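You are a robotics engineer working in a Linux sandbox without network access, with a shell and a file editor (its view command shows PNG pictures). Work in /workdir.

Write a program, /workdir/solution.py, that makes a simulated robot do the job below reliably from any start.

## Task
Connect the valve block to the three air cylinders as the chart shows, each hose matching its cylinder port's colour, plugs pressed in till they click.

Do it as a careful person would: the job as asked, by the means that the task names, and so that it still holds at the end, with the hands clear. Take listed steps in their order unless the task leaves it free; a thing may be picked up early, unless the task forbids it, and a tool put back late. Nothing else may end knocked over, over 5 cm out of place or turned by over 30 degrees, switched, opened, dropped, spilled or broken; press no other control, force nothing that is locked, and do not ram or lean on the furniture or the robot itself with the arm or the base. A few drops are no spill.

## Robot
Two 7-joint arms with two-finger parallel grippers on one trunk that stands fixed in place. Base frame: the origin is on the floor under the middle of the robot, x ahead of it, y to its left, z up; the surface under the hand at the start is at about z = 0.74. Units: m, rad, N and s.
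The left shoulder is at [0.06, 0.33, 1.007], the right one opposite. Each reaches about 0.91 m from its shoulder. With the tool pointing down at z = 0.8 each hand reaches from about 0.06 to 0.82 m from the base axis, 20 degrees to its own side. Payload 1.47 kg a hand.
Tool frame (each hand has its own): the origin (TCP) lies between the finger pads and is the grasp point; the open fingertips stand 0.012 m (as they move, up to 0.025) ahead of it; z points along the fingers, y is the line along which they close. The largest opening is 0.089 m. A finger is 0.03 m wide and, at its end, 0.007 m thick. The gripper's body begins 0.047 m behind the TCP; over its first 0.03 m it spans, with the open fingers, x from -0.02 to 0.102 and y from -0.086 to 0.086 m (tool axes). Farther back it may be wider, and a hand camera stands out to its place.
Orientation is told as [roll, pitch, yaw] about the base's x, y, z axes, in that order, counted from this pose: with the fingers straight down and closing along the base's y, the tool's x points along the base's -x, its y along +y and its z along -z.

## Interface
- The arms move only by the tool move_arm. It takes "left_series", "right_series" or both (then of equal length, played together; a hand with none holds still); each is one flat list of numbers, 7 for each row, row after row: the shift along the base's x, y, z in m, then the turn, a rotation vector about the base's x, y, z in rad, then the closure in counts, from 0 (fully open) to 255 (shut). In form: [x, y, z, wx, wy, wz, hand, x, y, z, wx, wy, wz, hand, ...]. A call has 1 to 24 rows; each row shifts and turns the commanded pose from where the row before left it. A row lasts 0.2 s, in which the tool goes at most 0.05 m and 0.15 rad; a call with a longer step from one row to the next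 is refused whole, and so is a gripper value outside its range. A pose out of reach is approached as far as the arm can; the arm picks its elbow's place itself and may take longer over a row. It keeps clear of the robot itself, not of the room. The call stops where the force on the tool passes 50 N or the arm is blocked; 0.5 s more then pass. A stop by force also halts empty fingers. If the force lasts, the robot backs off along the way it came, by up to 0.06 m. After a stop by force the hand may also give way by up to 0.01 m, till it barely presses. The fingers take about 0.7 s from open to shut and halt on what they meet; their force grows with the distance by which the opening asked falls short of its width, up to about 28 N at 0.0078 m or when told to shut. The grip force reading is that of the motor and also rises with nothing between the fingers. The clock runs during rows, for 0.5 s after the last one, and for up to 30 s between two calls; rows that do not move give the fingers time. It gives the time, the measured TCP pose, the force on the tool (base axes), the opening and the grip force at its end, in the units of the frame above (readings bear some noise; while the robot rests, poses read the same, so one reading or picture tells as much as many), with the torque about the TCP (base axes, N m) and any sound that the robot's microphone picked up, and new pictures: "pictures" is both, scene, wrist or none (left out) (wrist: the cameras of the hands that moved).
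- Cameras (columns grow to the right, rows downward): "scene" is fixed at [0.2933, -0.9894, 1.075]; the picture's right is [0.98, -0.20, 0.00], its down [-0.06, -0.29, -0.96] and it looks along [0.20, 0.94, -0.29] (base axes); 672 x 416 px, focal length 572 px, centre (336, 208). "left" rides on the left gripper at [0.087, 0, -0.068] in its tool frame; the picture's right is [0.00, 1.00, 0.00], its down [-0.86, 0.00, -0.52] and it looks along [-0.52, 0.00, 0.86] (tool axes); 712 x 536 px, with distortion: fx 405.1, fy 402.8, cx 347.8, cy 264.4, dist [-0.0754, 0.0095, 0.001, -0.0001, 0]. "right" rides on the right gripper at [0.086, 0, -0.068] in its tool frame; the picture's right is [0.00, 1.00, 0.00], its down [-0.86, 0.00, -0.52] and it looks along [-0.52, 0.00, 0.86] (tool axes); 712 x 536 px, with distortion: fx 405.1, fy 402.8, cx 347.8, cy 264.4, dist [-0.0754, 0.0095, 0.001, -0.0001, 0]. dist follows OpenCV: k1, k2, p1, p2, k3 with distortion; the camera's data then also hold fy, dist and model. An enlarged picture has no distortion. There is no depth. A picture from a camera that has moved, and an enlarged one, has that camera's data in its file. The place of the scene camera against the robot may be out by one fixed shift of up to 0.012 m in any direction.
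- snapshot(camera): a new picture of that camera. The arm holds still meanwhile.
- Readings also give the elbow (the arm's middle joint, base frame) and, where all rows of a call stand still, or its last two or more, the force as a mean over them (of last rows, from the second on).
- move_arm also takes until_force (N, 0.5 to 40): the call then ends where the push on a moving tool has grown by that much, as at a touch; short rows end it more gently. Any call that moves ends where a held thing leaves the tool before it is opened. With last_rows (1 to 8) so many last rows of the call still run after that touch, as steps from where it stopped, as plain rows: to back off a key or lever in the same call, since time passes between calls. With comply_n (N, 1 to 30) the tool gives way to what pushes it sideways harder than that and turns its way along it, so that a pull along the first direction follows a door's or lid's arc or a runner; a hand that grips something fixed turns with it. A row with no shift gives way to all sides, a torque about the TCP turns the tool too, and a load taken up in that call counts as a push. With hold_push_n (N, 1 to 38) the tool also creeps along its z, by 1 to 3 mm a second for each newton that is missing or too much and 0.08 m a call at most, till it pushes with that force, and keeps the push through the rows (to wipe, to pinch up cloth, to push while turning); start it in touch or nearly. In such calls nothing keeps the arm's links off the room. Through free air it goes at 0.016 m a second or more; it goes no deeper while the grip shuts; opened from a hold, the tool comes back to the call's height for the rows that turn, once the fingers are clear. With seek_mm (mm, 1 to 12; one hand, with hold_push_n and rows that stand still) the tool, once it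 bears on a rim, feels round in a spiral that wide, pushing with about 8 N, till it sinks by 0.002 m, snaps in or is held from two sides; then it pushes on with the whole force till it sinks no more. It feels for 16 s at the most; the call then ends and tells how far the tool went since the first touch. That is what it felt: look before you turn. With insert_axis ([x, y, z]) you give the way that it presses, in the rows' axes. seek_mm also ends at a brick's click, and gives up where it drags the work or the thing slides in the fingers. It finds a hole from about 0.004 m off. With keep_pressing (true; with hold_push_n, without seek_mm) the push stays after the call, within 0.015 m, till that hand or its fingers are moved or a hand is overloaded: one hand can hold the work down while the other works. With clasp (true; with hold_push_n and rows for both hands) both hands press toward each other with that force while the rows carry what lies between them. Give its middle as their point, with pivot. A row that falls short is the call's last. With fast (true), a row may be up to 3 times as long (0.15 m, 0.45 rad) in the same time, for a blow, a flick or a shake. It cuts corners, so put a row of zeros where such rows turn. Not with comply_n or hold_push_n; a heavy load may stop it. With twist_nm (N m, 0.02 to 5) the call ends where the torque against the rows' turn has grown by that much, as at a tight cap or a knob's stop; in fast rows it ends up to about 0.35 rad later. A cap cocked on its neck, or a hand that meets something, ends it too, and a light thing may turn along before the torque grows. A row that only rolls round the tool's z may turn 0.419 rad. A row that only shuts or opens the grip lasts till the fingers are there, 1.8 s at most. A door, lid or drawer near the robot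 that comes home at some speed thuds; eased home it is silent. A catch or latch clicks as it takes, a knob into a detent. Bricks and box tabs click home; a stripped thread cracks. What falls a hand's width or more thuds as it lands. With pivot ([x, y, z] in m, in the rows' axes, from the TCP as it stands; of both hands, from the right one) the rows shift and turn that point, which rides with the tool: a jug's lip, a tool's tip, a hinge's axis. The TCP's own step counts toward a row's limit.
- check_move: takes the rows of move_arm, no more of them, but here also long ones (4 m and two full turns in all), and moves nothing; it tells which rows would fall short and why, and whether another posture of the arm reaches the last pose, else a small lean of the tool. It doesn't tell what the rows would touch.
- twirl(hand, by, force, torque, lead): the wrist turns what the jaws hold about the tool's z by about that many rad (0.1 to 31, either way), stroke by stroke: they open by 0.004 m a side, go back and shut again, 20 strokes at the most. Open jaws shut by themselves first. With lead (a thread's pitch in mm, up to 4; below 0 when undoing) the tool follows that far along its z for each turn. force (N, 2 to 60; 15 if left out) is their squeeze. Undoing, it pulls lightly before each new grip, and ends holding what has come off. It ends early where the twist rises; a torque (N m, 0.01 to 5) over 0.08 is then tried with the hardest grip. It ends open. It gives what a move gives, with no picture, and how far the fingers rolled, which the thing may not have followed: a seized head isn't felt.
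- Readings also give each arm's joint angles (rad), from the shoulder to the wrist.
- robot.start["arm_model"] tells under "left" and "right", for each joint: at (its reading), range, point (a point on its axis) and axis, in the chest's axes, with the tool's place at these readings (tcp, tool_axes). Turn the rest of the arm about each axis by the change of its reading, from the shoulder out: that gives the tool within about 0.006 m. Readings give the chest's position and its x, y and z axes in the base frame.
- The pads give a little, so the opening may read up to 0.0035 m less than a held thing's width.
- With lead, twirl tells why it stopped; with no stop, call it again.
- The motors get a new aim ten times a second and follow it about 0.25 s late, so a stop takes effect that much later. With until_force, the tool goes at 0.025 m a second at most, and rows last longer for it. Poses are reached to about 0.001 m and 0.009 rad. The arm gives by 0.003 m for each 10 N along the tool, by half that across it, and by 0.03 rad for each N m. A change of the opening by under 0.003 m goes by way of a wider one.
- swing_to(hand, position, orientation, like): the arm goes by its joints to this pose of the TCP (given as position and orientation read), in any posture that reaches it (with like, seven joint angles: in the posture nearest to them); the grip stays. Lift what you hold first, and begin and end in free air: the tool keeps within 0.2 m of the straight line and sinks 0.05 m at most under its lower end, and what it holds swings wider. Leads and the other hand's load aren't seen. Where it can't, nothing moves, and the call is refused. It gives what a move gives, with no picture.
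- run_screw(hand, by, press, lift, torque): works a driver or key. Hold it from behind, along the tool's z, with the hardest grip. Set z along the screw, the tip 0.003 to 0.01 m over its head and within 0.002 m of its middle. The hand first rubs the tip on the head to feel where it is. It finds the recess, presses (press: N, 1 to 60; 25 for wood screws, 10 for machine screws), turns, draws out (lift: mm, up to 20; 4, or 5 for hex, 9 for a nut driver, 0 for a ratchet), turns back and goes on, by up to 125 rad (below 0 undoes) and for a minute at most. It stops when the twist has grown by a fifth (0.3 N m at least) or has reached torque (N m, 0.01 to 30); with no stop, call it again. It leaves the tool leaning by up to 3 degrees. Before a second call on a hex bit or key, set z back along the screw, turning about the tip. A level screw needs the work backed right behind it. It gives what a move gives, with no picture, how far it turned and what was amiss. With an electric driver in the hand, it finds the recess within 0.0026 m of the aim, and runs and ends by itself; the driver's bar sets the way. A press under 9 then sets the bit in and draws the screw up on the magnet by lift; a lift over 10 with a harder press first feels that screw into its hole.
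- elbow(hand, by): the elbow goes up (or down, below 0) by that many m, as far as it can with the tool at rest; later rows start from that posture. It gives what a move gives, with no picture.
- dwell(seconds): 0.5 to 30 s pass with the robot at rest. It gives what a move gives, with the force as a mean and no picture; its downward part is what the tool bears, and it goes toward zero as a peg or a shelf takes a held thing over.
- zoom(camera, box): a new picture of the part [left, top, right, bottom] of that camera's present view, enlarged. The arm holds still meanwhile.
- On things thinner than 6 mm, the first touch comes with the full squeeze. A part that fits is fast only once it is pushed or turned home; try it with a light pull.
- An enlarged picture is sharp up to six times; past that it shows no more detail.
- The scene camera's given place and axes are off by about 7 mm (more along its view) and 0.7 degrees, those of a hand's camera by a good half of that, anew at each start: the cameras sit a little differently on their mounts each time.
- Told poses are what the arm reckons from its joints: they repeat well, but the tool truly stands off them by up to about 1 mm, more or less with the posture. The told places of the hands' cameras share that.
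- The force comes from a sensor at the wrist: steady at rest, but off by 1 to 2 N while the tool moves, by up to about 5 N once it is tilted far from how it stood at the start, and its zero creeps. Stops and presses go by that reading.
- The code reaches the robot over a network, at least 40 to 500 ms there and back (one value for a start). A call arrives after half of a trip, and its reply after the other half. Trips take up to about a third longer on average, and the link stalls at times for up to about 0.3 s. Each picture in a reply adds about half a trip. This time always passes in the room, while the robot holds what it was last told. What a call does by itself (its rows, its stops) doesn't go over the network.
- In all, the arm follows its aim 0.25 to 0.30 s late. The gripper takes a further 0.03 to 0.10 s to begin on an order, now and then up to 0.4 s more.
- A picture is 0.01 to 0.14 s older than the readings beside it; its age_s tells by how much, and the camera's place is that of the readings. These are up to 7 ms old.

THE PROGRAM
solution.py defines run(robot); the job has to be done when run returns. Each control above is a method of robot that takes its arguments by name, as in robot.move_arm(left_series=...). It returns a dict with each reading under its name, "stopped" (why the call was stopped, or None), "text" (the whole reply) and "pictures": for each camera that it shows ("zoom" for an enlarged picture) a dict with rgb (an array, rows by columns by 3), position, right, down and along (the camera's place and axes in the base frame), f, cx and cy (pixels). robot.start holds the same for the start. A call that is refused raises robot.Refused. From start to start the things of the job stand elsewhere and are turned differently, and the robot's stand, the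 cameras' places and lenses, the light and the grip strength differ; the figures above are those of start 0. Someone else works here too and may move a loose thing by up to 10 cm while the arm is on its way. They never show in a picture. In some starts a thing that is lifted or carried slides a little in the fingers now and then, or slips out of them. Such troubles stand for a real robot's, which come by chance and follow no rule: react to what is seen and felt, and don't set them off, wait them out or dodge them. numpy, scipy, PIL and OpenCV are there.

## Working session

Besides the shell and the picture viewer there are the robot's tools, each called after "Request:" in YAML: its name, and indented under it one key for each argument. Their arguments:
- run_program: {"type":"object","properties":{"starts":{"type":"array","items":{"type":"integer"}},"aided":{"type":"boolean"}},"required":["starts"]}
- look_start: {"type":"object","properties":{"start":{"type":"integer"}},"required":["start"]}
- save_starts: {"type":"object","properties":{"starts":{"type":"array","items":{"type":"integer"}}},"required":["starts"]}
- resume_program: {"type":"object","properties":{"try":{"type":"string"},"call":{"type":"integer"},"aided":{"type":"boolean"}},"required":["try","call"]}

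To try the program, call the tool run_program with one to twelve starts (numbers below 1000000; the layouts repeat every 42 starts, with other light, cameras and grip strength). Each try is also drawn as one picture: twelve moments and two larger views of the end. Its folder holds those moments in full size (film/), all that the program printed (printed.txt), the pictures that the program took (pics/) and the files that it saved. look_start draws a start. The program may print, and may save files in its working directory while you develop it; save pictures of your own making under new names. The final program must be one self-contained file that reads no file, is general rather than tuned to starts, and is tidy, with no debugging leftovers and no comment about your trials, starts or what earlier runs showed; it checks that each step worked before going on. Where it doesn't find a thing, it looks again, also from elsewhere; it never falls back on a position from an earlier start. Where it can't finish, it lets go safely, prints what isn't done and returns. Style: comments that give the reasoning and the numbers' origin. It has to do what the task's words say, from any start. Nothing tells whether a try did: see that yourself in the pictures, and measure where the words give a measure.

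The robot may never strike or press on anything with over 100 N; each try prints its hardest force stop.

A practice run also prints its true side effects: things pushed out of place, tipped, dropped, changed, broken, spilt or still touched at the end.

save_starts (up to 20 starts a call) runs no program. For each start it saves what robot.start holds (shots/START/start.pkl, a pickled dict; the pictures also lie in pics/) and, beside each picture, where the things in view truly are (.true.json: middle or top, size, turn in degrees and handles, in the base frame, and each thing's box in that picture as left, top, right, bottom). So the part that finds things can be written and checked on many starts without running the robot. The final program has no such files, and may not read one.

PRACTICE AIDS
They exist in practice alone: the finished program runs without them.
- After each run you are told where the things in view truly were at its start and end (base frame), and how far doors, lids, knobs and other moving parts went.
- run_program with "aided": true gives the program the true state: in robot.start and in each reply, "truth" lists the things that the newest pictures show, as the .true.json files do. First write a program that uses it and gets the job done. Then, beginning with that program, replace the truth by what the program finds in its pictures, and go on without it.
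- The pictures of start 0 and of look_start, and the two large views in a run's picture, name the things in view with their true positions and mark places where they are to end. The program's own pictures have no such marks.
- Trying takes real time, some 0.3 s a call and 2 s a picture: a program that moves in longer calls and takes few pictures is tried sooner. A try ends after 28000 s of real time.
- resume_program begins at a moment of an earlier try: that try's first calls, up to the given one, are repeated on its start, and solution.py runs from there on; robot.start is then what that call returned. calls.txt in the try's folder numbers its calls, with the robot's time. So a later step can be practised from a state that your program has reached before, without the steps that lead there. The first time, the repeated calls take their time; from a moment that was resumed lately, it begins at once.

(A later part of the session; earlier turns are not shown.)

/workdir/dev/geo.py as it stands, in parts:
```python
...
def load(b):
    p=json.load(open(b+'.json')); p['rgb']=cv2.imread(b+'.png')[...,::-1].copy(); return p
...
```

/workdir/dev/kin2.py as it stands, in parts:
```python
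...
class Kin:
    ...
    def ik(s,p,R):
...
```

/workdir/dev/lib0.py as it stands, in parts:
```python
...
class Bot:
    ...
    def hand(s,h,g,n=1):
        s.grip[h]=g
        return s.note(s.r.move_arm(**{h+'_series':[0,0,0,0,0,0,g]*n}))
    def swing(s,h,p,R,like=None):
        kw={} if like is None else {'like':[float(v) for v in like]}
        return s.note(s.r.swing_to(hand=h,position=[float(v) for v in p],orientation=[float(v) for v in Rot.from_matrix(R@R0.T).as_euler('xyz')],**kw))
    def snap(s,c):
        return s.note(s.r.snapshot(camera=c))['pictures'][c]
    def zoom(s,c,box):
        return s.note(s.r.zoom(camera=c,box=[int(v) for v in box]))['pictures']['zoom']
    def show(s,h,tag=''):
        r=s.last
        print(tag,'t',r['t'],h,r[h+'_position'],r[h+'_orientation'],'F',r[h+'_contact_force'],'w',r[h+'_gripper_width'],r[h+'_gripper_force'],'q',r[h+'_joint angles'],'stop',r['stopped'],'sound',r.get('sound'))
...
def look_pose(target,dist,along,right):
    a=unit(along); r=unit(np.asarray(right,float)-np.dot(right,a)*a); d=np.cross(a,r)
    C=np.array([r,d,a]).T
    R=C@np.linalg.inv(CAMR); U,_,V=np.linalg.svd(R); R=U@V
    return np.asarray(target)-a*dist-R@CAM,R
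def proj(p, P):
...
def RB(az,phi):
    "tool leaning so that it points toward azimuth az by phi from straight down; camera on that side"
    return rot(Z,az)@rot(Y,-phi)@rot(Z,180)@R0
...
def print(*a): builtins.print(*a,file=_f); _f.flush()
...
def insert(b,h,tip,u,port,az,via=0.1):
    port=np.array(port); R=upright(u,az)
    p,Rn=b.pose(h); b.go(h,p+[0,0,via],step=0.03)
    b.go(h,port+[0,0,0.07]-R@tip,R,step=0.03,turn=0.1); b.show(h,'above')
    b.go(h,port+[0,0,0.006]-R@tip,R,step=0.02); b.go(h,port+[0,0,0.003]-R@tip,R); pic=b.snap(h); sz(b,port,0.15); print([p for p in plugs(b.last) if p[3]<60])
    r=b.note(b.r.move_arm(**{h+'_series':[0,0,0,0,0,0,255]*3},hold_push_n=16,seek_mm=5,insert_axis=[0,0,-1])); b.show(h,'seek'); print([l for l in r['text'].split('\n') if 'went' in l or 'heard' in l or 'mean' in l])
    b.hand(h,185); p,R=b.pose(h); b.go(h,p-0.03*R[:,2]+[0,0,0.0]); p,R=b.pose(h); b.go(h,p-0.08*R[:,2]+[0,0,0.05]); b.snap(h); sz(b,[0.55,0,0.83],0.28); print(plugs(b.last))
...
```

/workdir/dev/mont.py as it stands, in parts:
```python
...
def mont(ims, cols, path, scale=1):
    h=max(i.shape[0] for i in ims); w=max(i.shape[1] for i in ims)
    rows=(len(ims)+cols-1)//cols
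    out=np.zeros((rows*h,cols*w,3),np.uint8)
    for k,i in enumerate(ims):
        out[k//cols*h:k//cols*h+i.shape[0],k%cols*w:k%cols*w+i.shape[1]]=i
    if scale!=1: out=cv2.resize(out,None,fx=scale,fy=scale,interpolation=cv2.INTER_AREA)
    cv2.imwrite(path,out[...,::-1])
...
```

```bash
cd /workdir; cat dev/ba.py; cat dev/geo.py; cat dev/cam.py; cat dev/e6.py; cat dev/e5.py; cat dev/m.py
```

```text
import sys,glob; sys.path.insert(0,'dev')
from geo import *
from scipy.optimize import least_squares
from scipy.spatial.transform import Rotation as Rot
def corr(p,d):
    A=np.array([p['right'],p['down'],p['along']]).T
    q=dict(p); q['position']=np.array(p['position'])+A@d[:3]; B=A@Rot.from_rotvec(d[3:]).as_matrix()
    q['right'],q['down'],q['along']=B.T; return q
def spot(p,P,kind):
    R=0.0135 if kind!='v' else 0.004
    P=np.array(P,float)
    for it in range(3):
        half=R+(0.009 if it==0 else 0.003)
        g=np.arange(-half,half+1e-9,0.0003); Xg,Yg=np.meshgrid(g,g,indexing='ij')
        uv=proj(p,P+np.stack([Xg,Yg,0*Xg],-1)).astype(np.float32)
        if uv.min()<1 or uv[...,0].max()>710 or uv[...,1].max()>534: return None
        im=cv2.remap(p['rgb'],uv[...,0],uv[...,1],cv2.INTER_LINEAR).astype(float)
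        r=np.hypot(Xg,Yg)
        if kind=='v':
            s=im.mean(2); w=np.percentile(s,70); s=(w-s)/w
            if s.max()<0.6: return None
        else: s=(im[...,0]-im[...,2])*(1 if kind=='r' else -1); s-=np.percentile(s,10)
        hi=np.percentile(s[r<half],98 if kind=='v' else 85)
        m=np.clip((s/hi-0.3)/0.4,0,1)*(r<half)
        if kind!='v' and it>0: m[r<0.008]=1
        P[:2]+=[(m*Xg).sum()/m.sum(),(m*Yg).sum()/m.sum()]
    rad=np.sqrt(m.sum()/np.pi)*0.0003
    if abs(rad-R)>0.0012: return None
    return proj(p,P),rad
for run,off in(('010_start0',(0,0)),('010_start42',(0,0))):
    V=[(f.split('_')[-1][:-4],load(f[:-4])) for f in sorted(glob.glob(f'runs/{run}/pics/*.png')) if '000_' not in f][:14]
    L=np.array([[0.478,0.100-0.0416*k,0.78] for k in range(6)]+[[x,0.09-0.095*k,0.78] for x in(0.57,0.65) for k in range(3)]); kinds='vvvvvvbbbrrr'
    D={'left':np.zeros(6),'right':np.zeros(6)}
    for it in range(2):
        obs=[];rads=[]
        for h,p in V:
            for j in range(12):
                s=spot(corr(p,D[h]),L[j],kinds[j])
                if s is not None: obs.append((h,p,j,s[0])); rads.append((j,s[1]))
        def res(x):
            D={'left':x[:6],'right':x[6:12]}; L=x[12:].reshape(-1,3)
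            return np.concatenate([proj(corr(p,D[h]),L[j])-uv for h,p,j,uv in obs])
        r=least_squares(res,np.r_[D['left'],D['right'],L.ravel()],loss='soft_l1',x_scale=0.001)
        D={'left':r.x[:6],'right':r.x[6:12]}; L=r.x[12:].reshape(-1,3)
    print(run,len(obs),'rms px',np.sqrt(np.mean(r.fun**2)),{h:np.round(d*1e3,1) for h,d in D.items()}); print(np.round(L,4).tolist()); print(np.mean([r for j,r in rads if j<6]),np.mean([r for j,r in rads if j>=6]))
    for h,p in V:
        e=np.array([proj(corr(p,D[h]),L[j])-uv for hh,pp,j,uv in obs if pp is p]); print(h[0],len(e),np.round(e.mean(0),1),np.round(e.std(0),2),end='; ')
    print()
import sys; sys.path.insert(0,'dev')
from cam import *
def load(b):
    p=json.load(open(b+'.json')); p['rgb']=cv2.imread(b+'.png')[...,::-1].copy(); return p
def ray(p,uv):
    uv=np.array(uv,float).reshape(-1,1,2)
    K=np.array([[p['f'],0,p['cx']],[0,p.get('fy',p['f']),p['cy']],[0,0,1]])
    n=cv2.undistortPoints(uv,K,np.array(p.get('dist',[0,0,0,0,0]),float)).reshape(-1,2)
    d=n[:,:1]*p['right']+n[:,1:]*np.array(p['down'])+np.array(p['along'])
    return d/np.linalg.norm(d,axis=1)[:,None]
def tri(obs):
    A=np.zeros((3,3));b=np.zeros(3)
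    for p,uv in obs:
        d=ray(p,uv)[0]; M=np.eye(3)-np.outer(d,d); A+=M; b+=M@p['position']
    return np.linalg.solve(A,b)
def dark(p,uv,r=9):
    g=p['rgb'].astype(float).max(2); u,v=map(int,uv)
    w=g[v-r:v+r+1,u-r:u+r+1]; m=np.clip((np.percentile(w,85)-w)/(np.percentile(w,85)-w.min())-0.3,0,0.4)
    yy,xx=np.mgrid[-r:r+1,-r:r+1]; return u+(m*xx).sum()/m.sum(),v+(m*yy).sum()/m.sum()
if __name__=='__main__':
    a=load('runs/005_start0/pics/006_left'); b=load('runs/005_start0/pics/009_left')
    A=[(1696,159),(1633,159),(1569,159),(1505,159),(1443,160),(1383,161),(1682,298),(1538,298),(1397,298),(1681,416),(1539,417)]
    B=[(1089,646),(1018,644),(946,643),(875,643),(804,643),(736,644),(1047,760),(918,759),(791,758),(1032,827),(923,826)]
    for (u,v),(s,t) in zip(A,B):
        pa=dark(a,(u/0.9-1424,v/0.9)); pb=dark(b,(s/0.9-712,t/0.9-539))
        print(np.round(tri([(a,pa),(b,pb)]),4))
    def on(p,uv,z):
        d=ray(p,uv)[0]; return np.round(p['position']+d*(z-p['position'][2])/d[2],4)
    for u,v in [(1351,108),(1731,104),(1733,190),(1350,193),(1377,86),(1709,82),(1504,270),(1574,270),(1506,440),(1574,440),(1504,260)]:
        print(on(a,(u/0.9-1424,v/0.9),0.79))
    c=load('runs/005_start0/pics/002_left'); print('edge',on(c,(300,6),0.74),on(c,(600,25),0.74))
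import numpy as np, cv2, json, pickle
def proj(p, P):
    P=np.asarray(P,float)
    d=P-np.asarray(p['position'])
    x=d@np.asarray(p['right']); y=d@np.asarray(p['down']); z=d@np.asarray(p['along'])
    z=np.maximum(z,1e-4)
    x=x/z;y=y/z
    if p.get('dist') is not None:
        k1,k2,p1,p2,k3=p['dist']; r2=np.minimum(x*x+y*y,4)
        s=1+k1*r2+k2*r2**2+k3*r2**3
        x,y=x*s+2*p1*x*y+p2*(r2+2*x*x), y*s+p1*(r2+2*y*y)+2*p2*x*y
    return np.stack([p['cx']+p['f']*x,p['cy']+p.get('fy',p['f'])*y],-1)
def ortho(p,x0,x1,y0,y1,z,res):
    xs=np.arange(x1,x0,-res); ys=np.arange(y1,y0,-res)
    X,Y=np.meshgrid(xs,ys,indexing='ij')
    uv=proj(p,np.stack([X,Y,np.full_like(X,z)],-1)).astype(np.float32)
    return cv2.remap(p['rgb'],uv[...,0],uv[...,1],cv2.INTER_LINEAR)
def truth(s):
    T={}
    for c in ['scene','left','right']:
        for t in json.load(open(f'shots/{s}/pics/000_{c}.true.json'))['things']:
            T[(t['name'],tuple(t['centre']))]=t
    return list(T.values())
def run(robot):
    b=Bot(robot); K={h:Kin(robot.start,h) for h in('left','right')}
    def sw(h,p,R):
        p=np.array(p); q=K[h].ik(p,R); t=b.last['t']; w=time.time()
        if q is None: print('no ik',p); return False
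        try: b.swing(h,p,R,q)
        except robot.Refused as e: print('refused',e,p); return False
        a,Ra=b.pose(h)
        print(h,'dt %.1f real %.1f'%(b.last['t']-t,time.time()-w),'err mm',np.round((a-p)*1e3,1),'deg %.2f'%np.degrees(Rot.from_matrix(Ra@R.T).magnitude()),np.round(q,2),'dq',np.round(np.array(b.last[h+'_joint angles'])-q,2),b.last['stopped'])
        return True
    c=np.array([0.56,0,0.78])
    sw('right',[0.3,-0.4,1.05],RB(0,0))
    sw('left',[0.3,0.4,1.05],RB(0,0)); print(b.last['text'])
    for h,s in(('left',1),('right',-1)):
        for az,el,yaw,d in[(0,0,0,0.3),(0,35,0,0.25),(-60,30,-50,0.25),(60,25,30,0.25),(180,15,0,0.27),(-90,20,-70,0.3),(0,15,40,0.2)]:
            al=rot(Z,az*s)@rot(Y,-el)@-Z
            p,R=look_pose(c-0.04*(rot(Z,yaw*s)@X),d,al,rot(Z,yaw*s)@-Y)
            if sw(h,p,R): b.snap(h)
        sw(h,[0.45,0.02*s,0.86],RB(-20*s,70))
        sw(h,[0.45,0.02*s,0.88],RB(-20*s,70))
        sw(h,[0.45,0.3*s,0.88],RB(-20*s,-30))
        sw(h,[0.3,0.4*s,1.05],RB(0,0))
    p,R=look_pose([0.9,0,0.85],0.45,[0.8,0,-0.6],-Y); sw('left',p,R); b.snap('left')
    p,R=look_pose([0.7,0.6,0.74],0.5,[0.5,0.5,-0.7],[0.7,-0.7,0]); sw('left',p,R); b.snap('left')
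def run(robot):
    b=Bot(robot)
    b.go('right',[0.35,-0.35,1.0],RB(0,0))
    h='left'
    b.go(h,[0.5,0.2,0.95],RB(-64,0))
    tip,u=pick(b,h,[0.525,0.169,0.751],-154,67,0); print(tip,u); pic=b.snap(h); b.zoom(h,[348-89,310-50,348+89,310+84]); sz(b,[0.5,0.2,0.78],0.15)
    p,R=b.pose(h); b.go(h,p+[-0.03,0,0.08],step=0.03)
    insert(b,h,tip,u,VALVE[3],-10,0.02)
    b.go(h,[0.35,0.35,1.0],RB(0,0))
    h='right'
    b.go(h,[0.52,-0.17,0.95],RB(30,0))
    tip,u=pick(b,h,[0.566,-0.157,0.751],-56,67,0); print(tip,u)
    p,R=b.pose(h); b.go(h,p+[-0.03,0,0.08],step=0.03)
    insert(b,h,tip,u,VALVE[2],15,0.02)
    b.go(h,[0.5,-0.05,1.02],RB(0,15)); b.snap(h)
    tip,u=pick(b,h,[0.572,-0.338,0.747],-104,90,35); print(tip,u)
    p,R=b.pose(h); b.go(h,p+[-0.0,0,0.05],step=0.03); b.zoom(h,[348-89,310-50,348+89,310+84])
    insert(b,h,tip,u,CYL['P','r'],25,0.05)
    b.go(h,[0.5,-0.05,1.02],RB(0,15)); b.snap(h)
import sys; sys.path.insert(0,'/workdir/dev')
from mont import mont
import cv2
a=sys.argv[1:]
cols=int(a[0]); sc=float(a[1])
mont([cv2.imread(f)[...,::-1] for f in a[2:]],cols,'/workdir/view/a.png',sc)
```

View /workdir/start0/pics/000_scene.png

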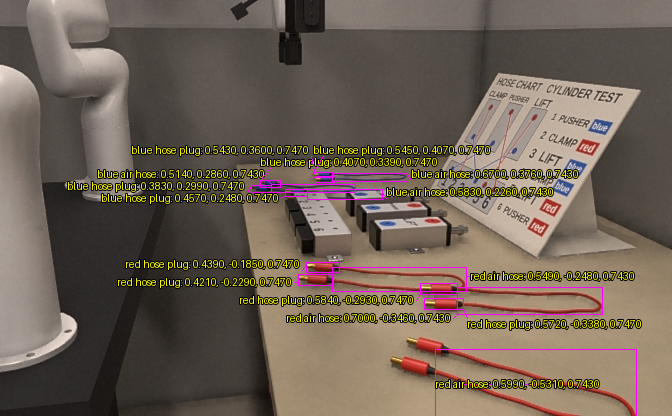

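```bash
cd /workdir; ls runs/009_start0/pics/*.png runs/010_start0/pics/*.png; python3 dev/m.py 3 0.8 $(ls runs/009_start0/pics/*.png | grep -v 000_ | head -12); cat dev/top.py; cat dev/mont.py
```

```text
runs/009_start0/pics/053_right.png
runs/009_start0/pics/061_left.png
runs/009_start0/pics/062_zoom.png
runs/009_start0/pics/063_zoom.png
runs/009_start0/pics/071_left.png
runs/009_start0/pics/072_zoom.png
runs/009_start0/pics/078_left.png
runs/009_start0/pics/079_zoom.png
runs/009_start0/pics/093_right.png
runs/009_start0/pics/094_zoom.png
runs/009_start0/pics/100_right.png
runs/009_start0/pics/101_zoom.png
runs/009_start0/pics/103_right.png
runs/009_start0/pics/109_zoom.png
runs/009_start0/pics/115_right.png
runs/009_start0/pics/116_zoom.png
runs/009_start0/pics/122_right.png
runs/009_start0/pics/123_zoom.png
runs/009_start0/pics/125_right.png
runs/010_start0/pics/000_left.png
runs/010_start0/pics/000_right.png
runs/010_start0/pics/000_scene.png
runs/010_start0/pics/005_left.png
runs/010_start0/pics/008_left.png
runs/010_start0/pics/011_left.png
runs/010_start0/pics/014_left.png
runs/010_start0/pics/016_left.png
runs/010_start0/pics/019_left.png
runs/010_start0/pics/022_left.png
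runs/010_start0/pics/030_right.png
runs/010_start0/pics/033_right.png
runs/010_start0/pics/036_right.png
runs/010_start0/pics/039_right.png
runs/010_start0/pics/041_right.png
runs/010_start0/pics/044_right.png
runs/010_start0/pics/047_right.png
runs/010_start0/pics/055_left.png
runs/010_start0/pics/058_left.png
import sys; sys.path.insert(0,'dev')
from cam import *; from mont import mont
ims=[]
for s in sys.argv[2:]:
    d=pickle.load(open(f'shots/{s}/start.pkl','rb'))
    a=ortho(d['pictures']['left'],0.25,0.95,0.0,0.65,0.745,0.0022)
    b=ortho(d['pictures']['right'],0.25,0.95,-0.65,0.0,0.745,0.0022)
    im=np.hstack([a,b]).copy(); cv2.putText(im,s,(5,20),0,0.7,(255,255,0),2)
    ims.append(im)
mont(ims,3,sys.argv[1])
import sys, pickle, numpy as np, cv2
def mont(ims, cols, path, scale=1):
    h=max(i.shape[0] for i in ims); w=max(i.shape[1] for i in ims)
    rows=(len(ims)+cols-1)//cols
    out=np.zeros((rows*h,cols*w,3),np.uint8)
    for k,i in enumerate(ims):
        out[k//cols*h:k//cols*h+i.shape[0],k%cols*w:k%cols*w+i.shape[1]]=i
    if scale!=1: out=cv2.resize(out,None,fx=scale,fy=scale,interpolation=cv2.INTER_AREA)
    cv2.imwrite(path,out[...,::-1])
if __name__=='__main__':
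    ims=[]
    for s in sys.argv[2:]:
        d=pickle.load(open(f'shots/{s}/start.pkl','rb'))
        for c in ['scene','right','left']: ims.append(d['pictures'][c]['rgb'])
    mont(ims,3,sys.argv[1],0.85)
```

View /workdir/view/a.png

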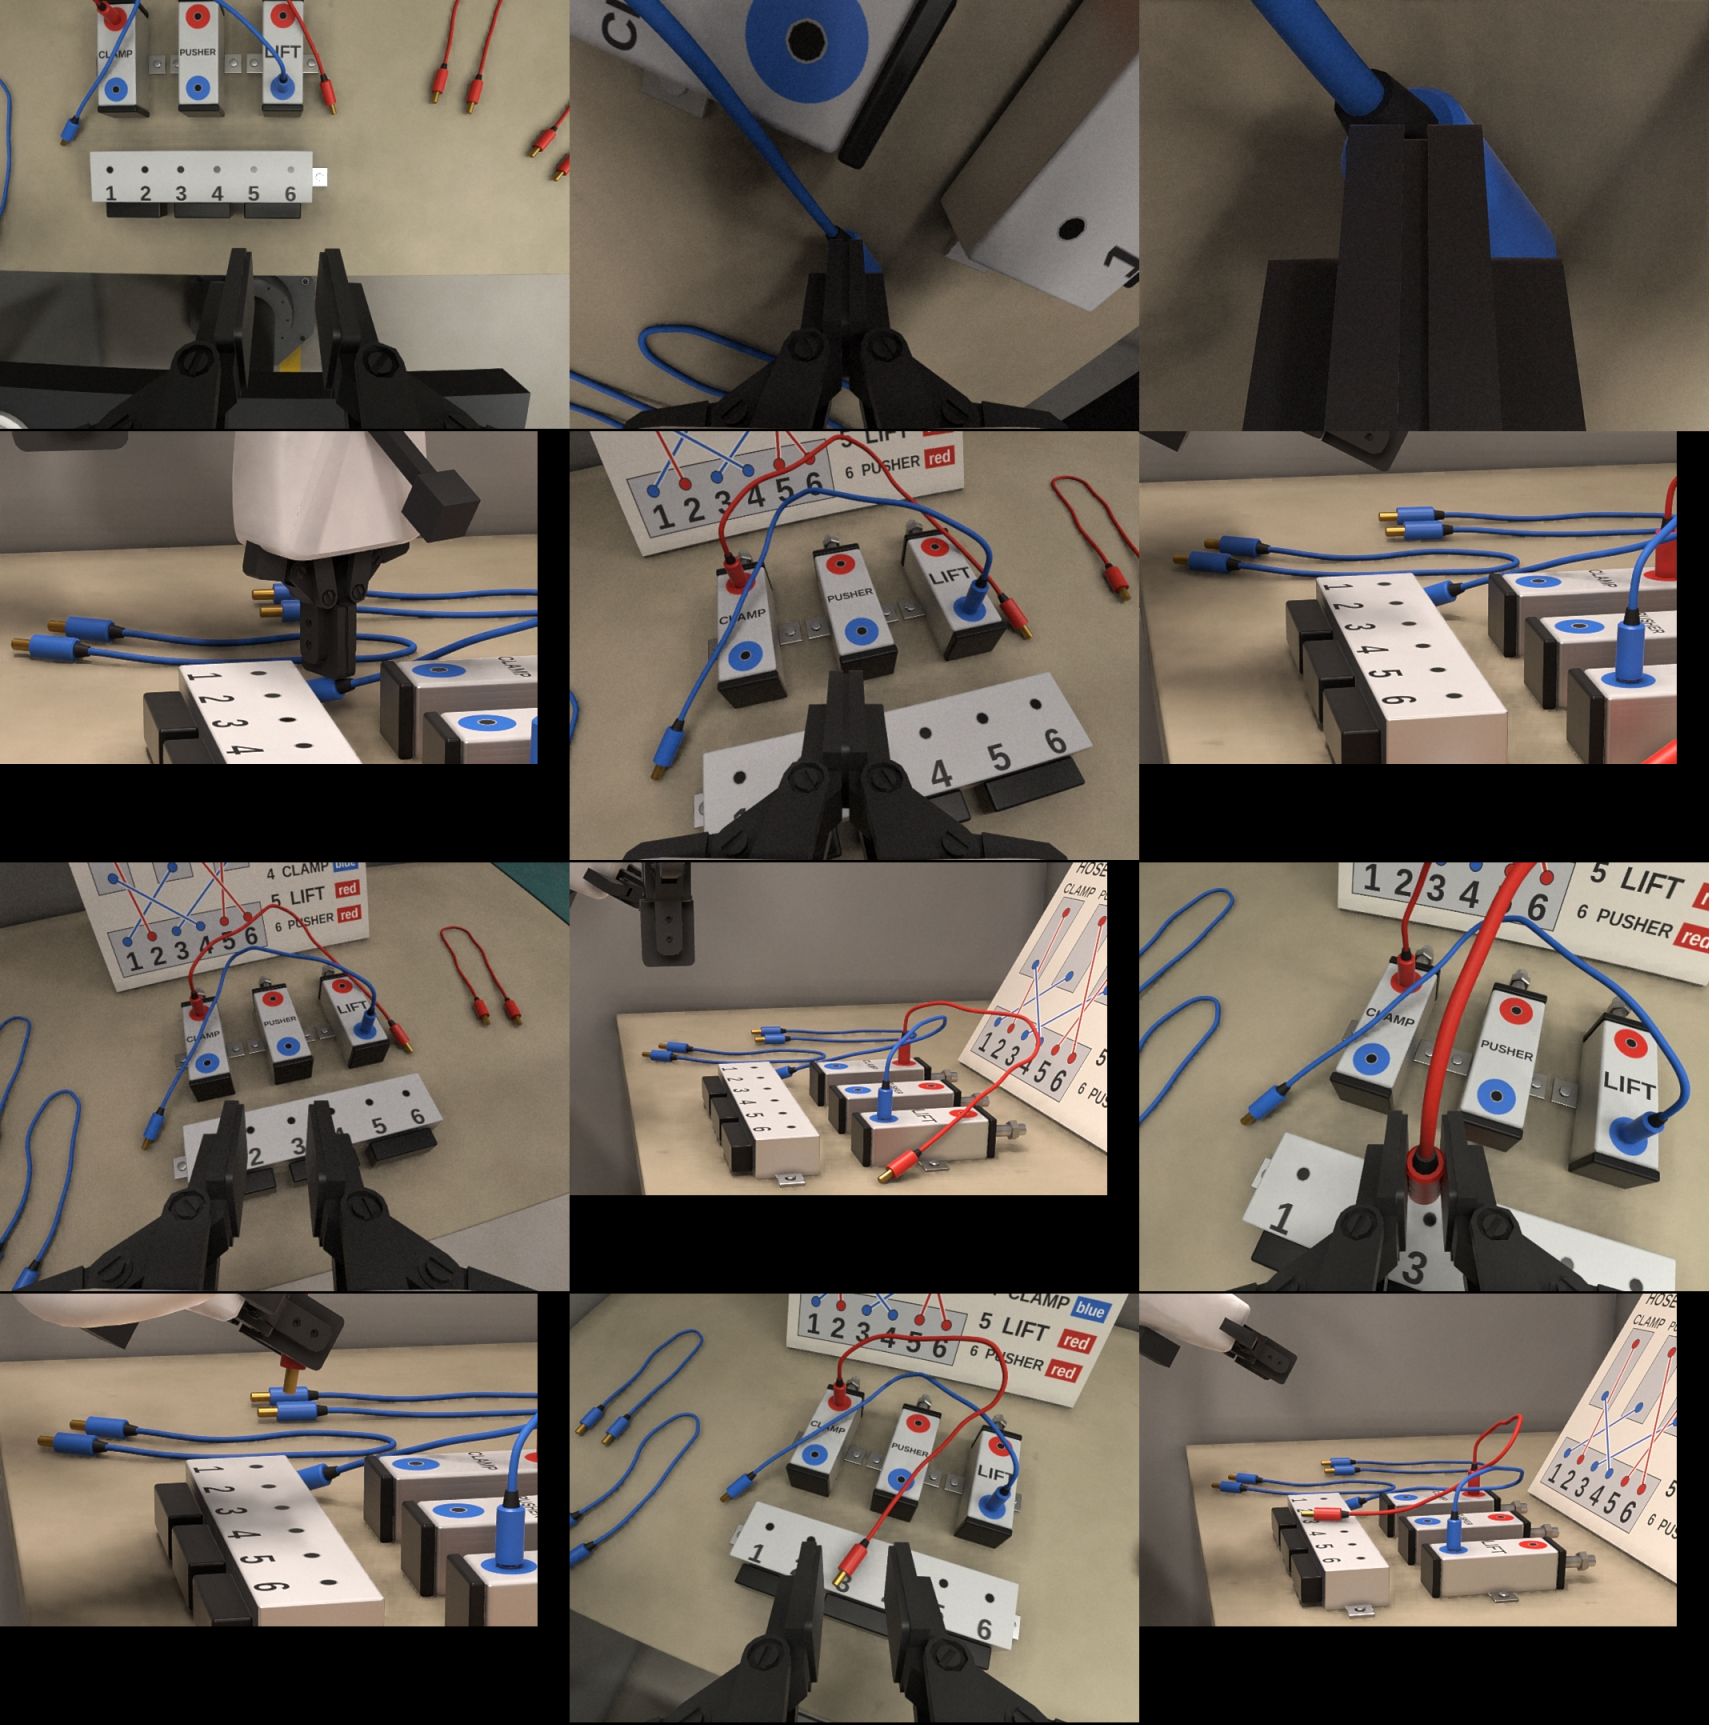

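```bash
cd /workdir; python3 - <<'E'
import pickle,numpy as np
d=pickle.load(open('shots/0/start.pkl','rb'))
print(d.keys()); print(d['arm_model']['left']); print({k:v for k,v in d['pictures']['left'].items() if k!='rgb'})
for s in list(range(0,42,3))+[1000,5000,77777]:
    d=pickle.load(open(f'shots/{s}/start.pkl','rb')); print(s,d['pictures']['scene']['position'],d['pictures']['scene']['along'],d['pictures']['scene']['f'],d['left_position'],d['right_position'],d['chest position'])
E
cat > dev/e7.py <<'E'
def run(robot):
    b=Bot(robot); K={h:Kin(robot.start,h) for h in('left','right')}
    def sw(h,p,R):
        p=np.array(p); q=K[h].ik(p,R)
        if q is None: print('no ik',p); return False
        try: b.swing(h,p,R,q)
        except robot.Refused as e: print('refused',e,p); return False
        return True
    b.hand('left',180)
    p,R=look_pose([0.4,0.2,1.0],0.45,Y,X); print(p)
    sw('right',p,R)
    for az in (0,90,-90,45):
        sw('left',[0.4,0.2,0.95],RB(az,0)); b.show('left'); b.zoom('right',[348-130,264-170,348+130,264+80])
    sw('left',[0.4,0.2,0.95],RB(-90,0))
    for g in (255,215,200,150): b.hand('left',g); b.show('left');b.zoom('right',[348-130,264-170,348+130,264+80])
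    b.snap('right')
E
cat dev/lib0.py dev/kin2.py dev/e7.py > solution.py
```

```text
dict_keys(['stopped', 'text', 't', 'left_position', 'left_orientation', 'left_contact_force', 'left_ft_torque', 'left_gripper_width', 'left_gripper_force', 'left_joint angles', 'left_elbow', 'right_position', 'right_orientation', 'right_contact_force', 'right_ft_torque', 'right_gripper_width', 'right_gripper_force', 'right_joint angles', 'right_elbow', 'chest position', 'chest axes', 'pictures', 'arm_model'])
{'at': [0.70407, -0.1974, -0.22724, 2.02929, -0.04608, 1.30743, -2.64784], 'range': [[-3.05433, 3.05433], [-2.02458, 2.05949], [-3.05433, 3.05433], [-0.05236, 3.15905], [-3.05433, 3.05433], [-1.65806, 3.10669], [-3.05433, 3.05433]], 'point': [[0.06, 0.33, 0.0], [0.06, 0.33, 0.0], [0.0162, 0.3672, 0.2873], [0.0621, 0.3437, 0.2973], [0.3728, 0.1808, 0.2821], [0.3728, 0.1808, 0.2821], [0.4395, 0.1449, 0.1849]], 'axis': [[0.0, 0.0, -1.0], [0.6474, 0.7622, 0.0], [0.1495, -0.127, -0.9806], [0.4623, 0.8856, -0.0442], [-0.8499, 0.4568, 0.2627], [0.4735, 0.8808, 0.0003], [0.0021, -0.0014, 1.0]], 'slides': [False, False, False, False, False, False, False], 'tcp': [0.4392, 0.1452, 0.0351], 'tool_axes': [[-1.0, -0.0006, 0.0021], [-0.0006, 1.0, 0.0014], [-0.0021, 0.0014, -1.0]]}
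{'position': array([0.353 , 0.1453, 1.1105]), 'right': array([-0.0013,  1.    ,  0.0016]), 'down': array([8.573e-01, 2.000e-04, 5.149e-01]), 'along': array([ 0.5149,  0.002 , -0.8573]), 'f': 405.1, 'cx': 347.8, 'cy': 264.4, 'fy': 402.8, 'dist': array([-0.0754,  0.0095,  0.001 , -0.0001,  0.    ]), 'model': 'radial', 'age_s': 0.091}
0 [ 0.2933 -0.9894  1.075 ] [ 0.1958  0.9363 -0.2916] 571.5 [0.439, 0.1453, 1.0421] [0.4035, -0.2841, 1.0981] [-0.0001, 0.0, 1.0071]
3 [ 0.284  -0.7797  1.2681] [ 0.3706  0.7916 -0.4858] 521.1 [0.3832, 0.0813, 1.0984] [0.5269, -0.357, 1.0151] [-0.0001, 0.0002, 1.007]
6 [-0.0048 -0.7129  1.0852] [ 0.5856  0.7674 -0.2609] 568.6 [0.4276, 0.1782, 1.0718] [0.4074, -0.2195, 1.0352] [0.0001, 0.0, 1.0069]
9 [ 0.3016 -0.7497  1.1743] [ 0.3287  0.858  -0.3947] 500.1 [0.4292, 0.1725, 1.0157] [0.3595, -0.1544, 1.0988] [0.0002, 0.0, 1.0072]
12 [ 0.0159 -0.7716  1.203 ] [ 0.6466  0.6302 -0.4299] 571.5 [0.462, 0.025, 1.0178] [0.3717, -0.2757, 1.0936] [-0.0001, -0.0001, 1.0069]
15 [ 0.385  -0.7883  1.1886] [ 0.1719  0.8895 -0.4233] 483.6 [0.4529, 0.0916, 1.0057] [0.4441, -0.2188, 1.0888] [-0.0, -0.0001, 1.0071]
18 [ 0.0633 -0.7215  1.2826] [ 0.569   0.6574 -0.494 ] 571.5 [0.4496, 0.1097, 1.0288] [0.4184, -0.1972, 1.056] [0.0, -0.0002, 1.007]
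21 [ 0.209  -0.9124  1.2833] [ 0.3936  0.768  -0.5052] 571.5 [0.4615, 0.0334, 0.9929] [0.4401, -0.4253, 1.0725] [0.0002, 0.0, 1.007]
24 [ 0.2081 -1.3186  2.0279] [ 0.1374  0.6899 -0.7107] 571.5 [0.3907, 0.0275, 1.0982] [0.4724, -0.3711, 1.0293] [0.0001, -0.0001, 1.0072]
27 [-0.0485 -0.7817  1.2518] [ 0.5625  0.6509 -0.5098] 571.5 [0.388, 0.0527, 1.0709] [0.3952, -0.2409, 1.0878] [0.0001, -0.0001, 1.0068]
30 [ 0.0451 -0.7201  1.0952] [ 0.5284  0.7892 -0.313 ] 547.9 [0.3792, 0.0975, 1.0804] [0.4176, -0.1998, 1.0302] [-0.0001, 0.0001, 1.0069]
33 [ 0.1047 -0.0588  1.739 ] [ 0.3185  0.2016 -0.9263] 476.7 [0.4377, 0.2891, 1.0365] [0.4482, -0.1139, 1.037] [-0.0, -0.0001, 1.0068]
36 [ 0.1836 -0.9985  1.076 ] [ 0.4049  0.8684 -0.286 ] 571.5 [0.4907, 0.0974, 1.0019] [0.4211, -0.3137, 1.0685] [-0.0, 0.0002, 1.0069]
39 [ 0.1895 -0.8807  1.1026] [ 0.2767  0.9103 -0.3079] 512.1 [0.451, 0.1039, 1.0055] [0.3818, -0.2611, 1.0937] [-0.0, -0.0001, 1.0071]
1000 [-0.0093 -0.8046  1.4048] [ 0.4905  0.6472 -0.5836] 521.5 [0.4623, 0.0127, 1.0025] [0.3734, -0.382, 1.095] [-0.0, -0.0001, 1.0071]
5000 [ 0.494  -0.703   1.5556] [ 0.2048  0.564  -0.8   ] 388.7 [0.4568, 0.0726, 1.0362] [0.4136, -0.3288, 1.0387] [-0.0, 0.0002, 1.0071]
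77777 [-0.0741 -0.5951  1.0529] [ 0.7821  0.5671 -0.2583] 571.5 [0.4394, 0.1456, 1.034] [0.5567, -0.3395, 1.0129] [-0.0001, 0.0001, 1.0068]
```

Request:
run_program:
  starts: [0]

```text
start 0: the program ran to its end; ended at 33 s after 20 calls; force stops 0; side effects: none; picture: runs/011_start0/film.png
truly, at the start (base frame, m): blue air hose middle [0.583, 0.226, 0.743]; blue hose plug middle [0.457, 0.248, 0.747], turned -89.0 degrees; blue hose plug middle [0.457, 0.201, 0.747], turned -89.0 degrees; red air hose middle [0.549, -0.248, 0.743]; red hose plug middle [0.439, -0.185, 0.747], turned -112.0 degrees; red hose plug middle [0.421, -0.229, 0.747], turned -112.0 degrees; blue air hose middle [0.514, 0.286, 0.743]; blue hose plug middle [0.407, 0.339, 0.747], turned -121.0 degrees; blue hose plug middle [0.383, 0.299, 0.747], turned -121.0 degrees; blue air hose middle [0.67, 0.376, 0.743]; blue hose plug middle [0.545, 0.407, 0.747], turned -93.0 degrees; blue hose plug middle [0.543, 0.36, 0.747], turned -93.0 degrees; red air hose middle [0.7, -0.346, 0.743]; red hose plug middle [0.584, -0.293, 0.747], turned -104.0 degrees; red hose plug middle [0.572, -0.338, 0.747], turned -104.0 degrees; red air hose middle [0.599, -0.531, 0.743]
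truly, at the end (base frame, m): blue air hose middle [0.583, 0.226, 0.743]; blue hose plug middle [0.457, 0.248, 0.747], turned -89.0 degrees; blue hose plug middle [0.457, 0.201, 0.747], turned -89.0 degrees; red air hose middle [0.549, -0.248, 0.743]; red hose plug middle [0.439, -0.185, 0.747], turned -112.0 degrees; red hose plug middle [0.421, -0.229, 0.747], turned -112.0 degrees; blue air hose middle [0.514, 0.286, 0.743]; blue hose plug middle [0.407, 0.339, 0.747], turned -121.0 degrees; blue hose plug middle [0.383, 0.299, 0.747], turned -121.0 degrees; blue air hose middle [0.67, 0.376, 0.743]; blue hose plug middle [0.545, 0.407, 0.747], turned -93.0 degrees; blue hose plug middle [0.543, 0.36, 0.747], turned -93.0 degrees; red air hose middle [0.7, -0.346, 0.743]; red hose plug middle [0.584, -0.293, 0.747], turned -104.0 degrees; red hose plug middle [0.572, -0.338, 0.747], turned -104.0 degrees; red air hose middle [0.599, -0.531, 0.743]
```

```bash
cd /workdir; python3 - <<'E'
import sys,glob; sys.path.insert(0,'dev')
from geo import *; from mont import mont
ims=[]
for f in sorted(glob.glob('runs/011_start0/pics/*zoom.png')):
    p=load(f[:-4]); xs=np.arange(-0.13,0.13,0.0005); zs=np.arange(0.2,-0.04,-0.0005)
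    Xg,Zg=np.meshgrid(xs,zs); uv=proj(p,np.stack([0.4+Xg,0.2+0*Xg,0.95+Zg],-1)).astype(np.float32)
    im=cv2.remap(p['rgb'],uv[...,0],uv[...,1],cv2.INTER_LINEAR); im=(255*(im/255.)**0.5).astype(np.uint8)
    for x in np.arange(-0.12,0.121,0.02):
        for z in np.arange(-0.02,0.19,0.02): cv2.circle(im,(int(round((x+0.13)/0.0005)),int(round((0.2-z)/0.0005))),1,(255,0,0) if abs(x)>1e-6 and abs(z)>1e-6 else (0,255,0),-1)
    ims.append(im)
mont([ims[i] for i in (0,1,2,3,5,4)],3,'view/a.png')
E
```

```text
(no output)
```

View /workdir/view/a.png

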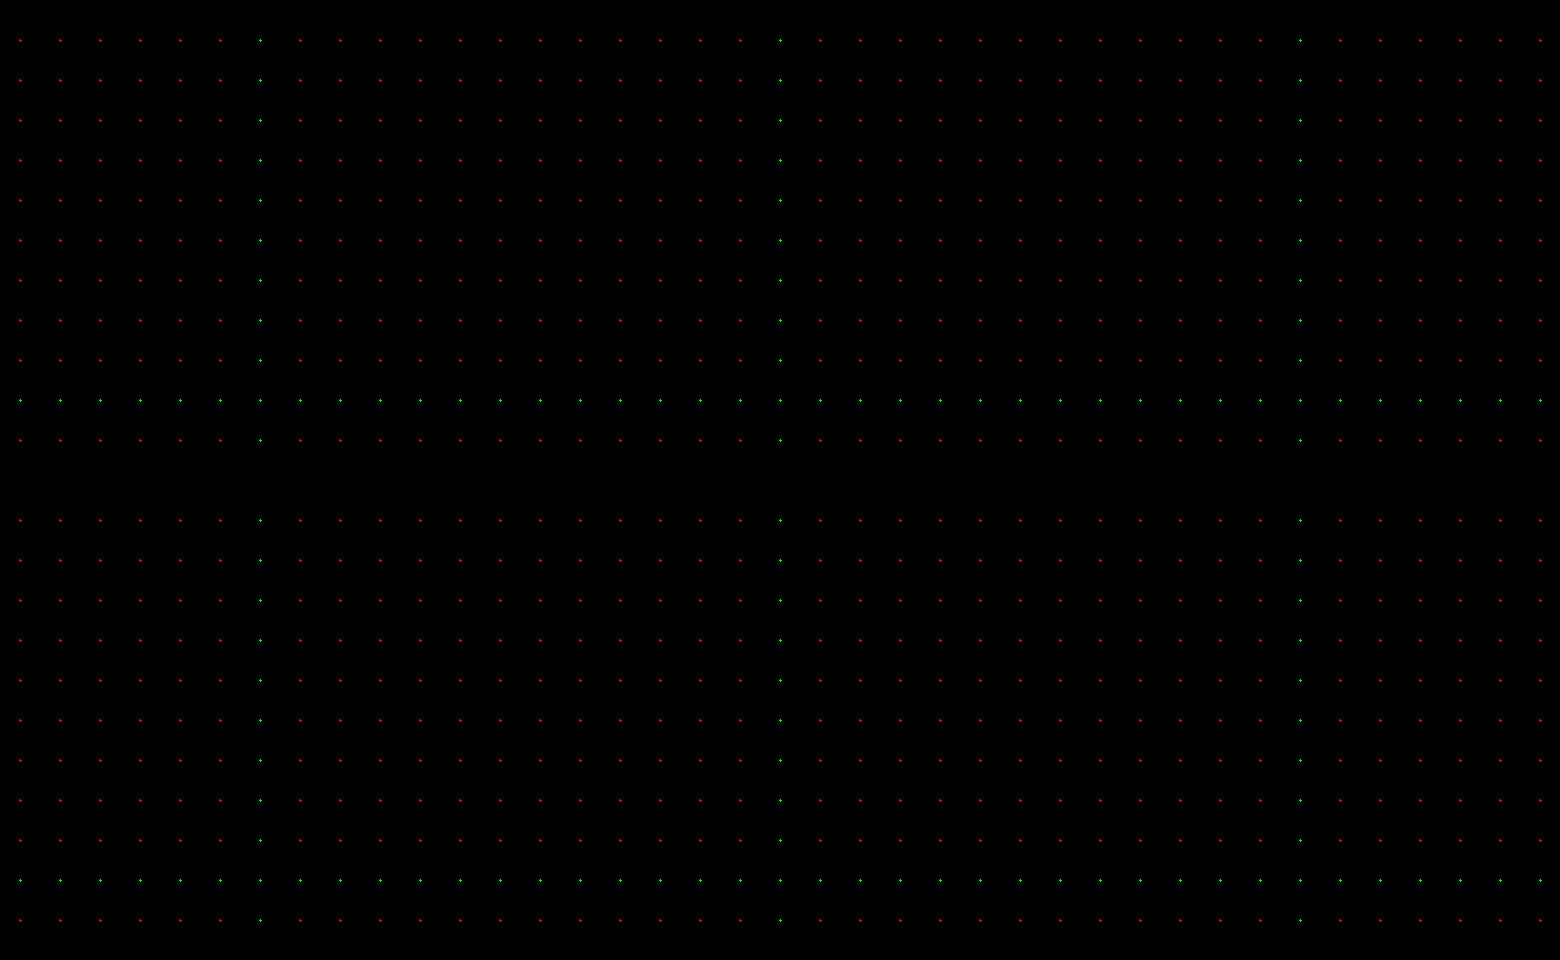

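```bash
cd /workdir; head -4 runs/011_start0/log.txt | cut -c1-300
```

```text
[ 0.4        -0.14690219  0.96045455]
refused it found no way there; nothing moved [ 0.4        -0.14690219  0.96045455]
 t 6.3 left [0.3996, 0.2005, 0.9504] [0.003, -0.002, -3.14] F [0.1, 0.0, -0.2] w 0.0256 0.0 q [0.321, -0.339, 0.04, 2.431, 0.019, 1.049, 0.349] stop None sound None
 t 9.8 left [0.4, 0.2007, 0.95] [0.002, 0.002, -1.571] F [0.2, -0.2, -0.3] w 0.0256 0.0 q [0.281, -0.34, 0.079, 2.433, 0.028, 1.047, 1.911] stop None sound None
```

```bash
cd /workdir; cat > dev/e7.py <<'E'
def run(robot):
    b=Bot(robot); K={h:Kin(robot.start,h) for h in('left','right')}
    def sw(h,p,R):
        p=np.array(p); q=K[h].ik(p,R)
        if q is None: print('no ik',p); return False
        try: b.swing(h,p,R,q)
        except robot.Refused as e: print('refused',e,p); return False
        return True
    b.hand('left',180)
    sw('left',[0.4,0.2,1.05],RB(0,0))
    for r in (Z,-Z,-X,X):
        p,R=look_pose([0.4,0.2,1.12],0.42,Y,r); print(p)
        if sw('right',p,R): break
    box=[348-180,264-135,348+180,264+135]
    for az in (0,90,-90):
        sw('left',[0.4,0.2,1.05],RB(az,0)); b.show('left'); b.zoom('right',box)
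    for g in (255,215,200): b.hand('left',g); b.show('left');b.zoom('right',box)
E
cat dev/lib0.py dev/kin2.py dev/e7.py > solution.py
cat > dev/gr.py <<'E'
import sys,glob; sys.path.insert(0,'dev')
from geo import *; from mont import mont
ims=[]
for f in sorted(glob.glob('runs/012_start0/pics/*zoom.png')):
    p=load(f[:-4]); xs=np.arange(-0.13,0.13,0.0005); zs=np.arange(0.2,-0.04,-0.0005)
    Xg,Zg=np.meshgrid(xs,zs); uv=proj(p,np.stack([0.4+Xg,0.2+0*Xg,1.05+Zg],-1)).astype(np.float32)
    im=cv2.remap(p['rgb'],uv[...,0],uv[...,1],cv2.INTER_LINEAR); im=(255*(im/255.)**0.5).astype(np.uint8)
    for x in np.arange(-0.12,0.121,0.02):
        for z in np.arange(-0.02,0.19,0.02): cv2.circle(im,(int(round((x+0.13)/0.0005)),int(round((0.2-z)/0.0005))),1,(255,0,0) if abs(x)>1e-6 and abs(z)>1e-6 else (0,255,0),-1)
    ims.append(im)
mont(ims,3,'view/a.png')
E
```

```text
(no output)
```

Request:
run_program:
  starts: [0]

```text
start 0: the program ran to its end; ended at 30 s after 15 calls; force stops 0; side effects: none; picture: runs/012_start0/film.png
truly, at the start (base frame, m): blue air hose middle [0.583, 0.226, 0.743]; blue hose plug middle [0.457, 0.248, 0.747], turned -89.0 degrees; blue hose plug middle [0.457, 0.201, 0.747], turned -89.0 degrees; red air hose middle [0.549, -0.248, 0.743]; red hose plug middle [0.439, -0.185, 0.747], turned -112.0 degrees; red hose plug middle [0.421, -0.229, 0.747], turned -112.0 degrees; blue air hose middle [0.514, 0.286, 0.743]; blue hose plug middle [0.407, 0.339, 0.747], turned -121.0 degrees; blue hose plug middle [0.383, 0.299, 0.747], turned -121.0 degrees; blue air hose middle [0.67, 0.376, 0.743]; blue hose plug middle [0.545, 0.407, 0.747], turned -93.0 degrees; blue hose plug middle [0.543, 0.36, 0.747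], turned -93.0 degrees; red air hose middle [0.7, -0.346, 0.743]; red hose plug middle [0.584, -0.293, 0.747], turned -104.0 degrees; red hose plug middle [0.572, -0.338, 0.747], turned -104.0 degrees; red air hose middle [0.599, -0.531, 0.743]
truly, at the end (base frame, m): blue air hose middle [0.583, 0.226, 0.743]; blue hose plug middle [0.457, 0.248, 0.747], turned -89.0 degrees; blue hose plug middle [0.457, 0.201, 0.747], turned -89.0 degrees; red air hose middle [0.549, -0.248, 0.743]; red hose plug middle [0.439, -0.185, 0.747], turned -112.0 degrees; red hose plug middle [0.421, -0.229, 0.747], turned -112.0 degrees; blue air hose middle [0.514, 0.286, 0.743]; blue hose plug middle [0.407, 0.339, 0.747], turned -121.0 degrees; blue hose plug middle [0.383, 0.299, 0.747], turned -121.0 degrees; blue air hose middle [0.67, 0.376, 0.743]; blue hose plug middle [0.545, 0.407, 0.747], turned -93.0 degrees; blue hose plug middle [0.543, 0.36, 0.747], turned -93.0 degrees; red air hose middle [0.7, -0.346, 0.743]; red hose plug middle [0.584, -0.293, 0.747], turned -104.0 degrees; red hose plug middle [0.572, -0.338, 0.747], turned -104.0 degrees; red air hose middle [0.599, -0.531, 0.743]
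```

```bash
cd /workdir; cut -c1-200 runs/012_start0/log.txt; python3 dev/gr.py
```

```text
[ 0.43954545 -0.11690219  1.12      ]
 t 13.7 left [0.4, 0.2003, 1.05] [0.003, 0.004, 3.136] F [-0.4, 0.0, -0.2] w 0.0256 0.1 q [0.342, -0.394, 0.017, 2.19, 0.009, 1.34, 0.351] stop None sound None
 t 17.4 left [0.4002, 0.2004, 1.05] [0.002, -0.003, -1.569] F [-0.3, 0.0, 0.0] w 0.0256 0.0 q [0.265, -0.394, 0.08, 2.189, 0.035, 1.342, 1.904] stop None sound None
 t 22.6 left [0.3999, 0.1999, 1.0502] [0.002, 0.003, 1.575] F [0.0, -0.3, 0.0] w 0.0256 0.0 q [0.417, -0.391, -0.044, 2.185, -0.012, 1.347, -1.189] stop None sound None
 t 24.7 left [0.3999, 0.1999, 1.0502] [0.002, 0.003, 1.567] F [-0.2, -0.1, -0.1] w 0.0 22.7 q [0.419, -0.391, -0.045, 2.185, -0.014, 1.347, -1.196] stop None sound None
 t 26.7 left [0.3999, 0.1999, 1.0502] [0.002, 0.003, 1.567] F [0.0, 0.0, 0.1] w 0.014 0.0 q [0.419, -0.391, -0.045, 2.185, -0.014, 1.347, -1.196] stop None sound None
 t 28.6 left [0.3999, 0.1999, 1.0502] [0.002, 0.003, 1.567] F [0.0, 0.1, 0.1] w 0.0189 0.0 q [0.419, -0.391, -0.045, 2.185, -0.014, 1.347, -1.196] stop None sound None
```

View /workdir/view/a.png

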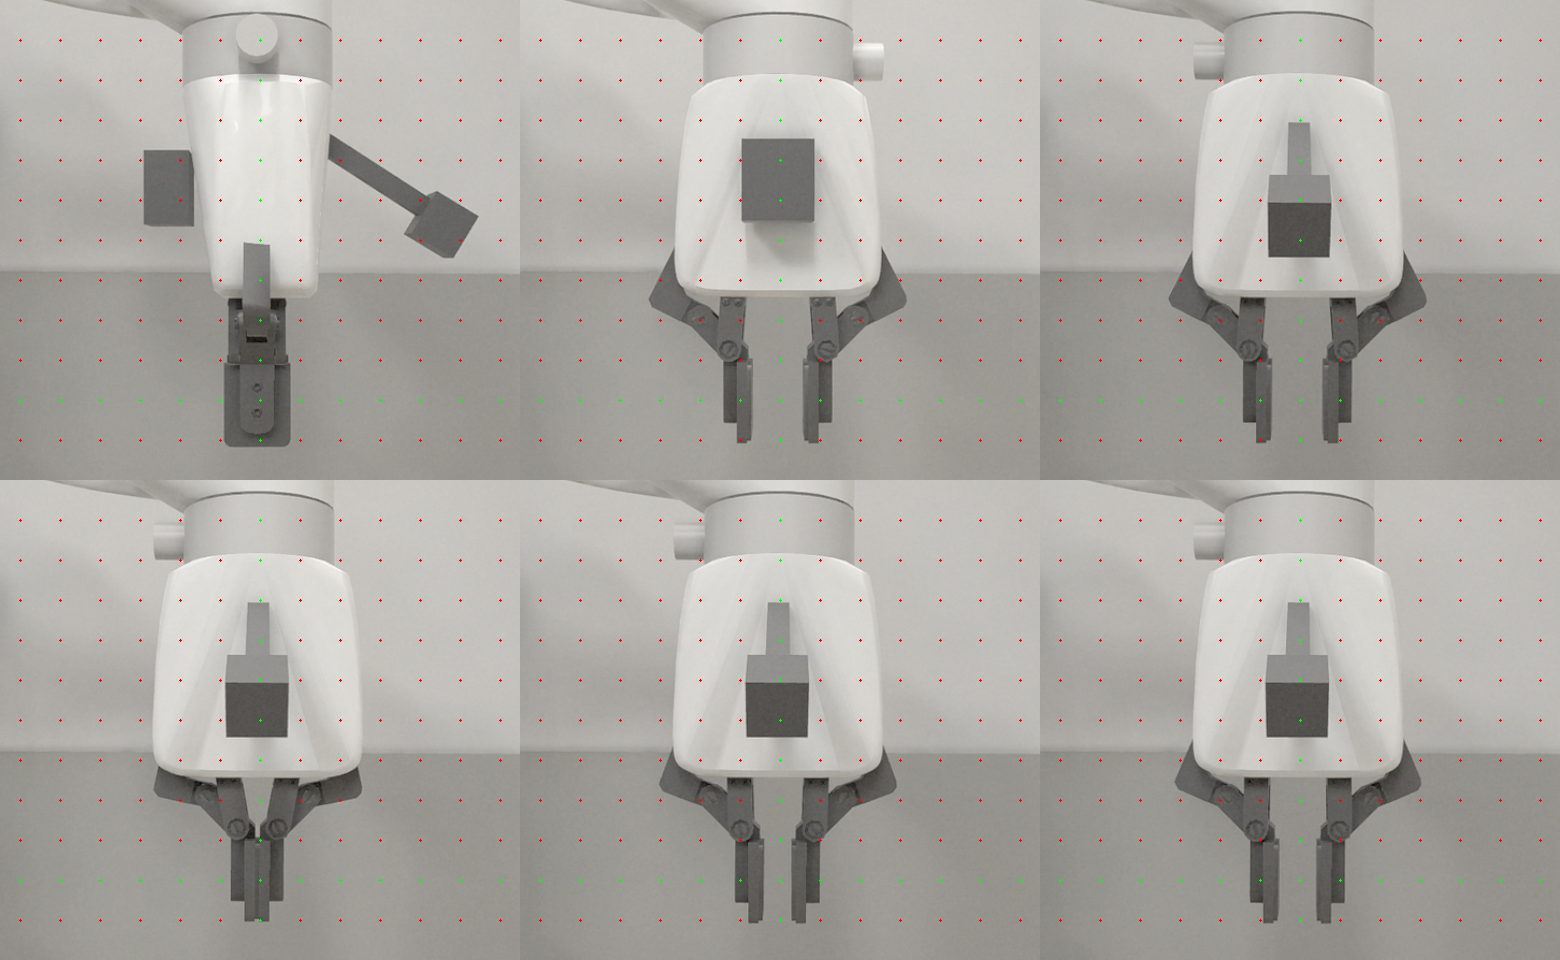

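```bash
cd /workdir; python3 dev/m.py 2 1 runs/010_start0/pics/055_left.png runs/010_start0/pics/058_left.png $(ls runs/010_start5/pics/*left.png | tail -2)
```

```text
(no output)
```

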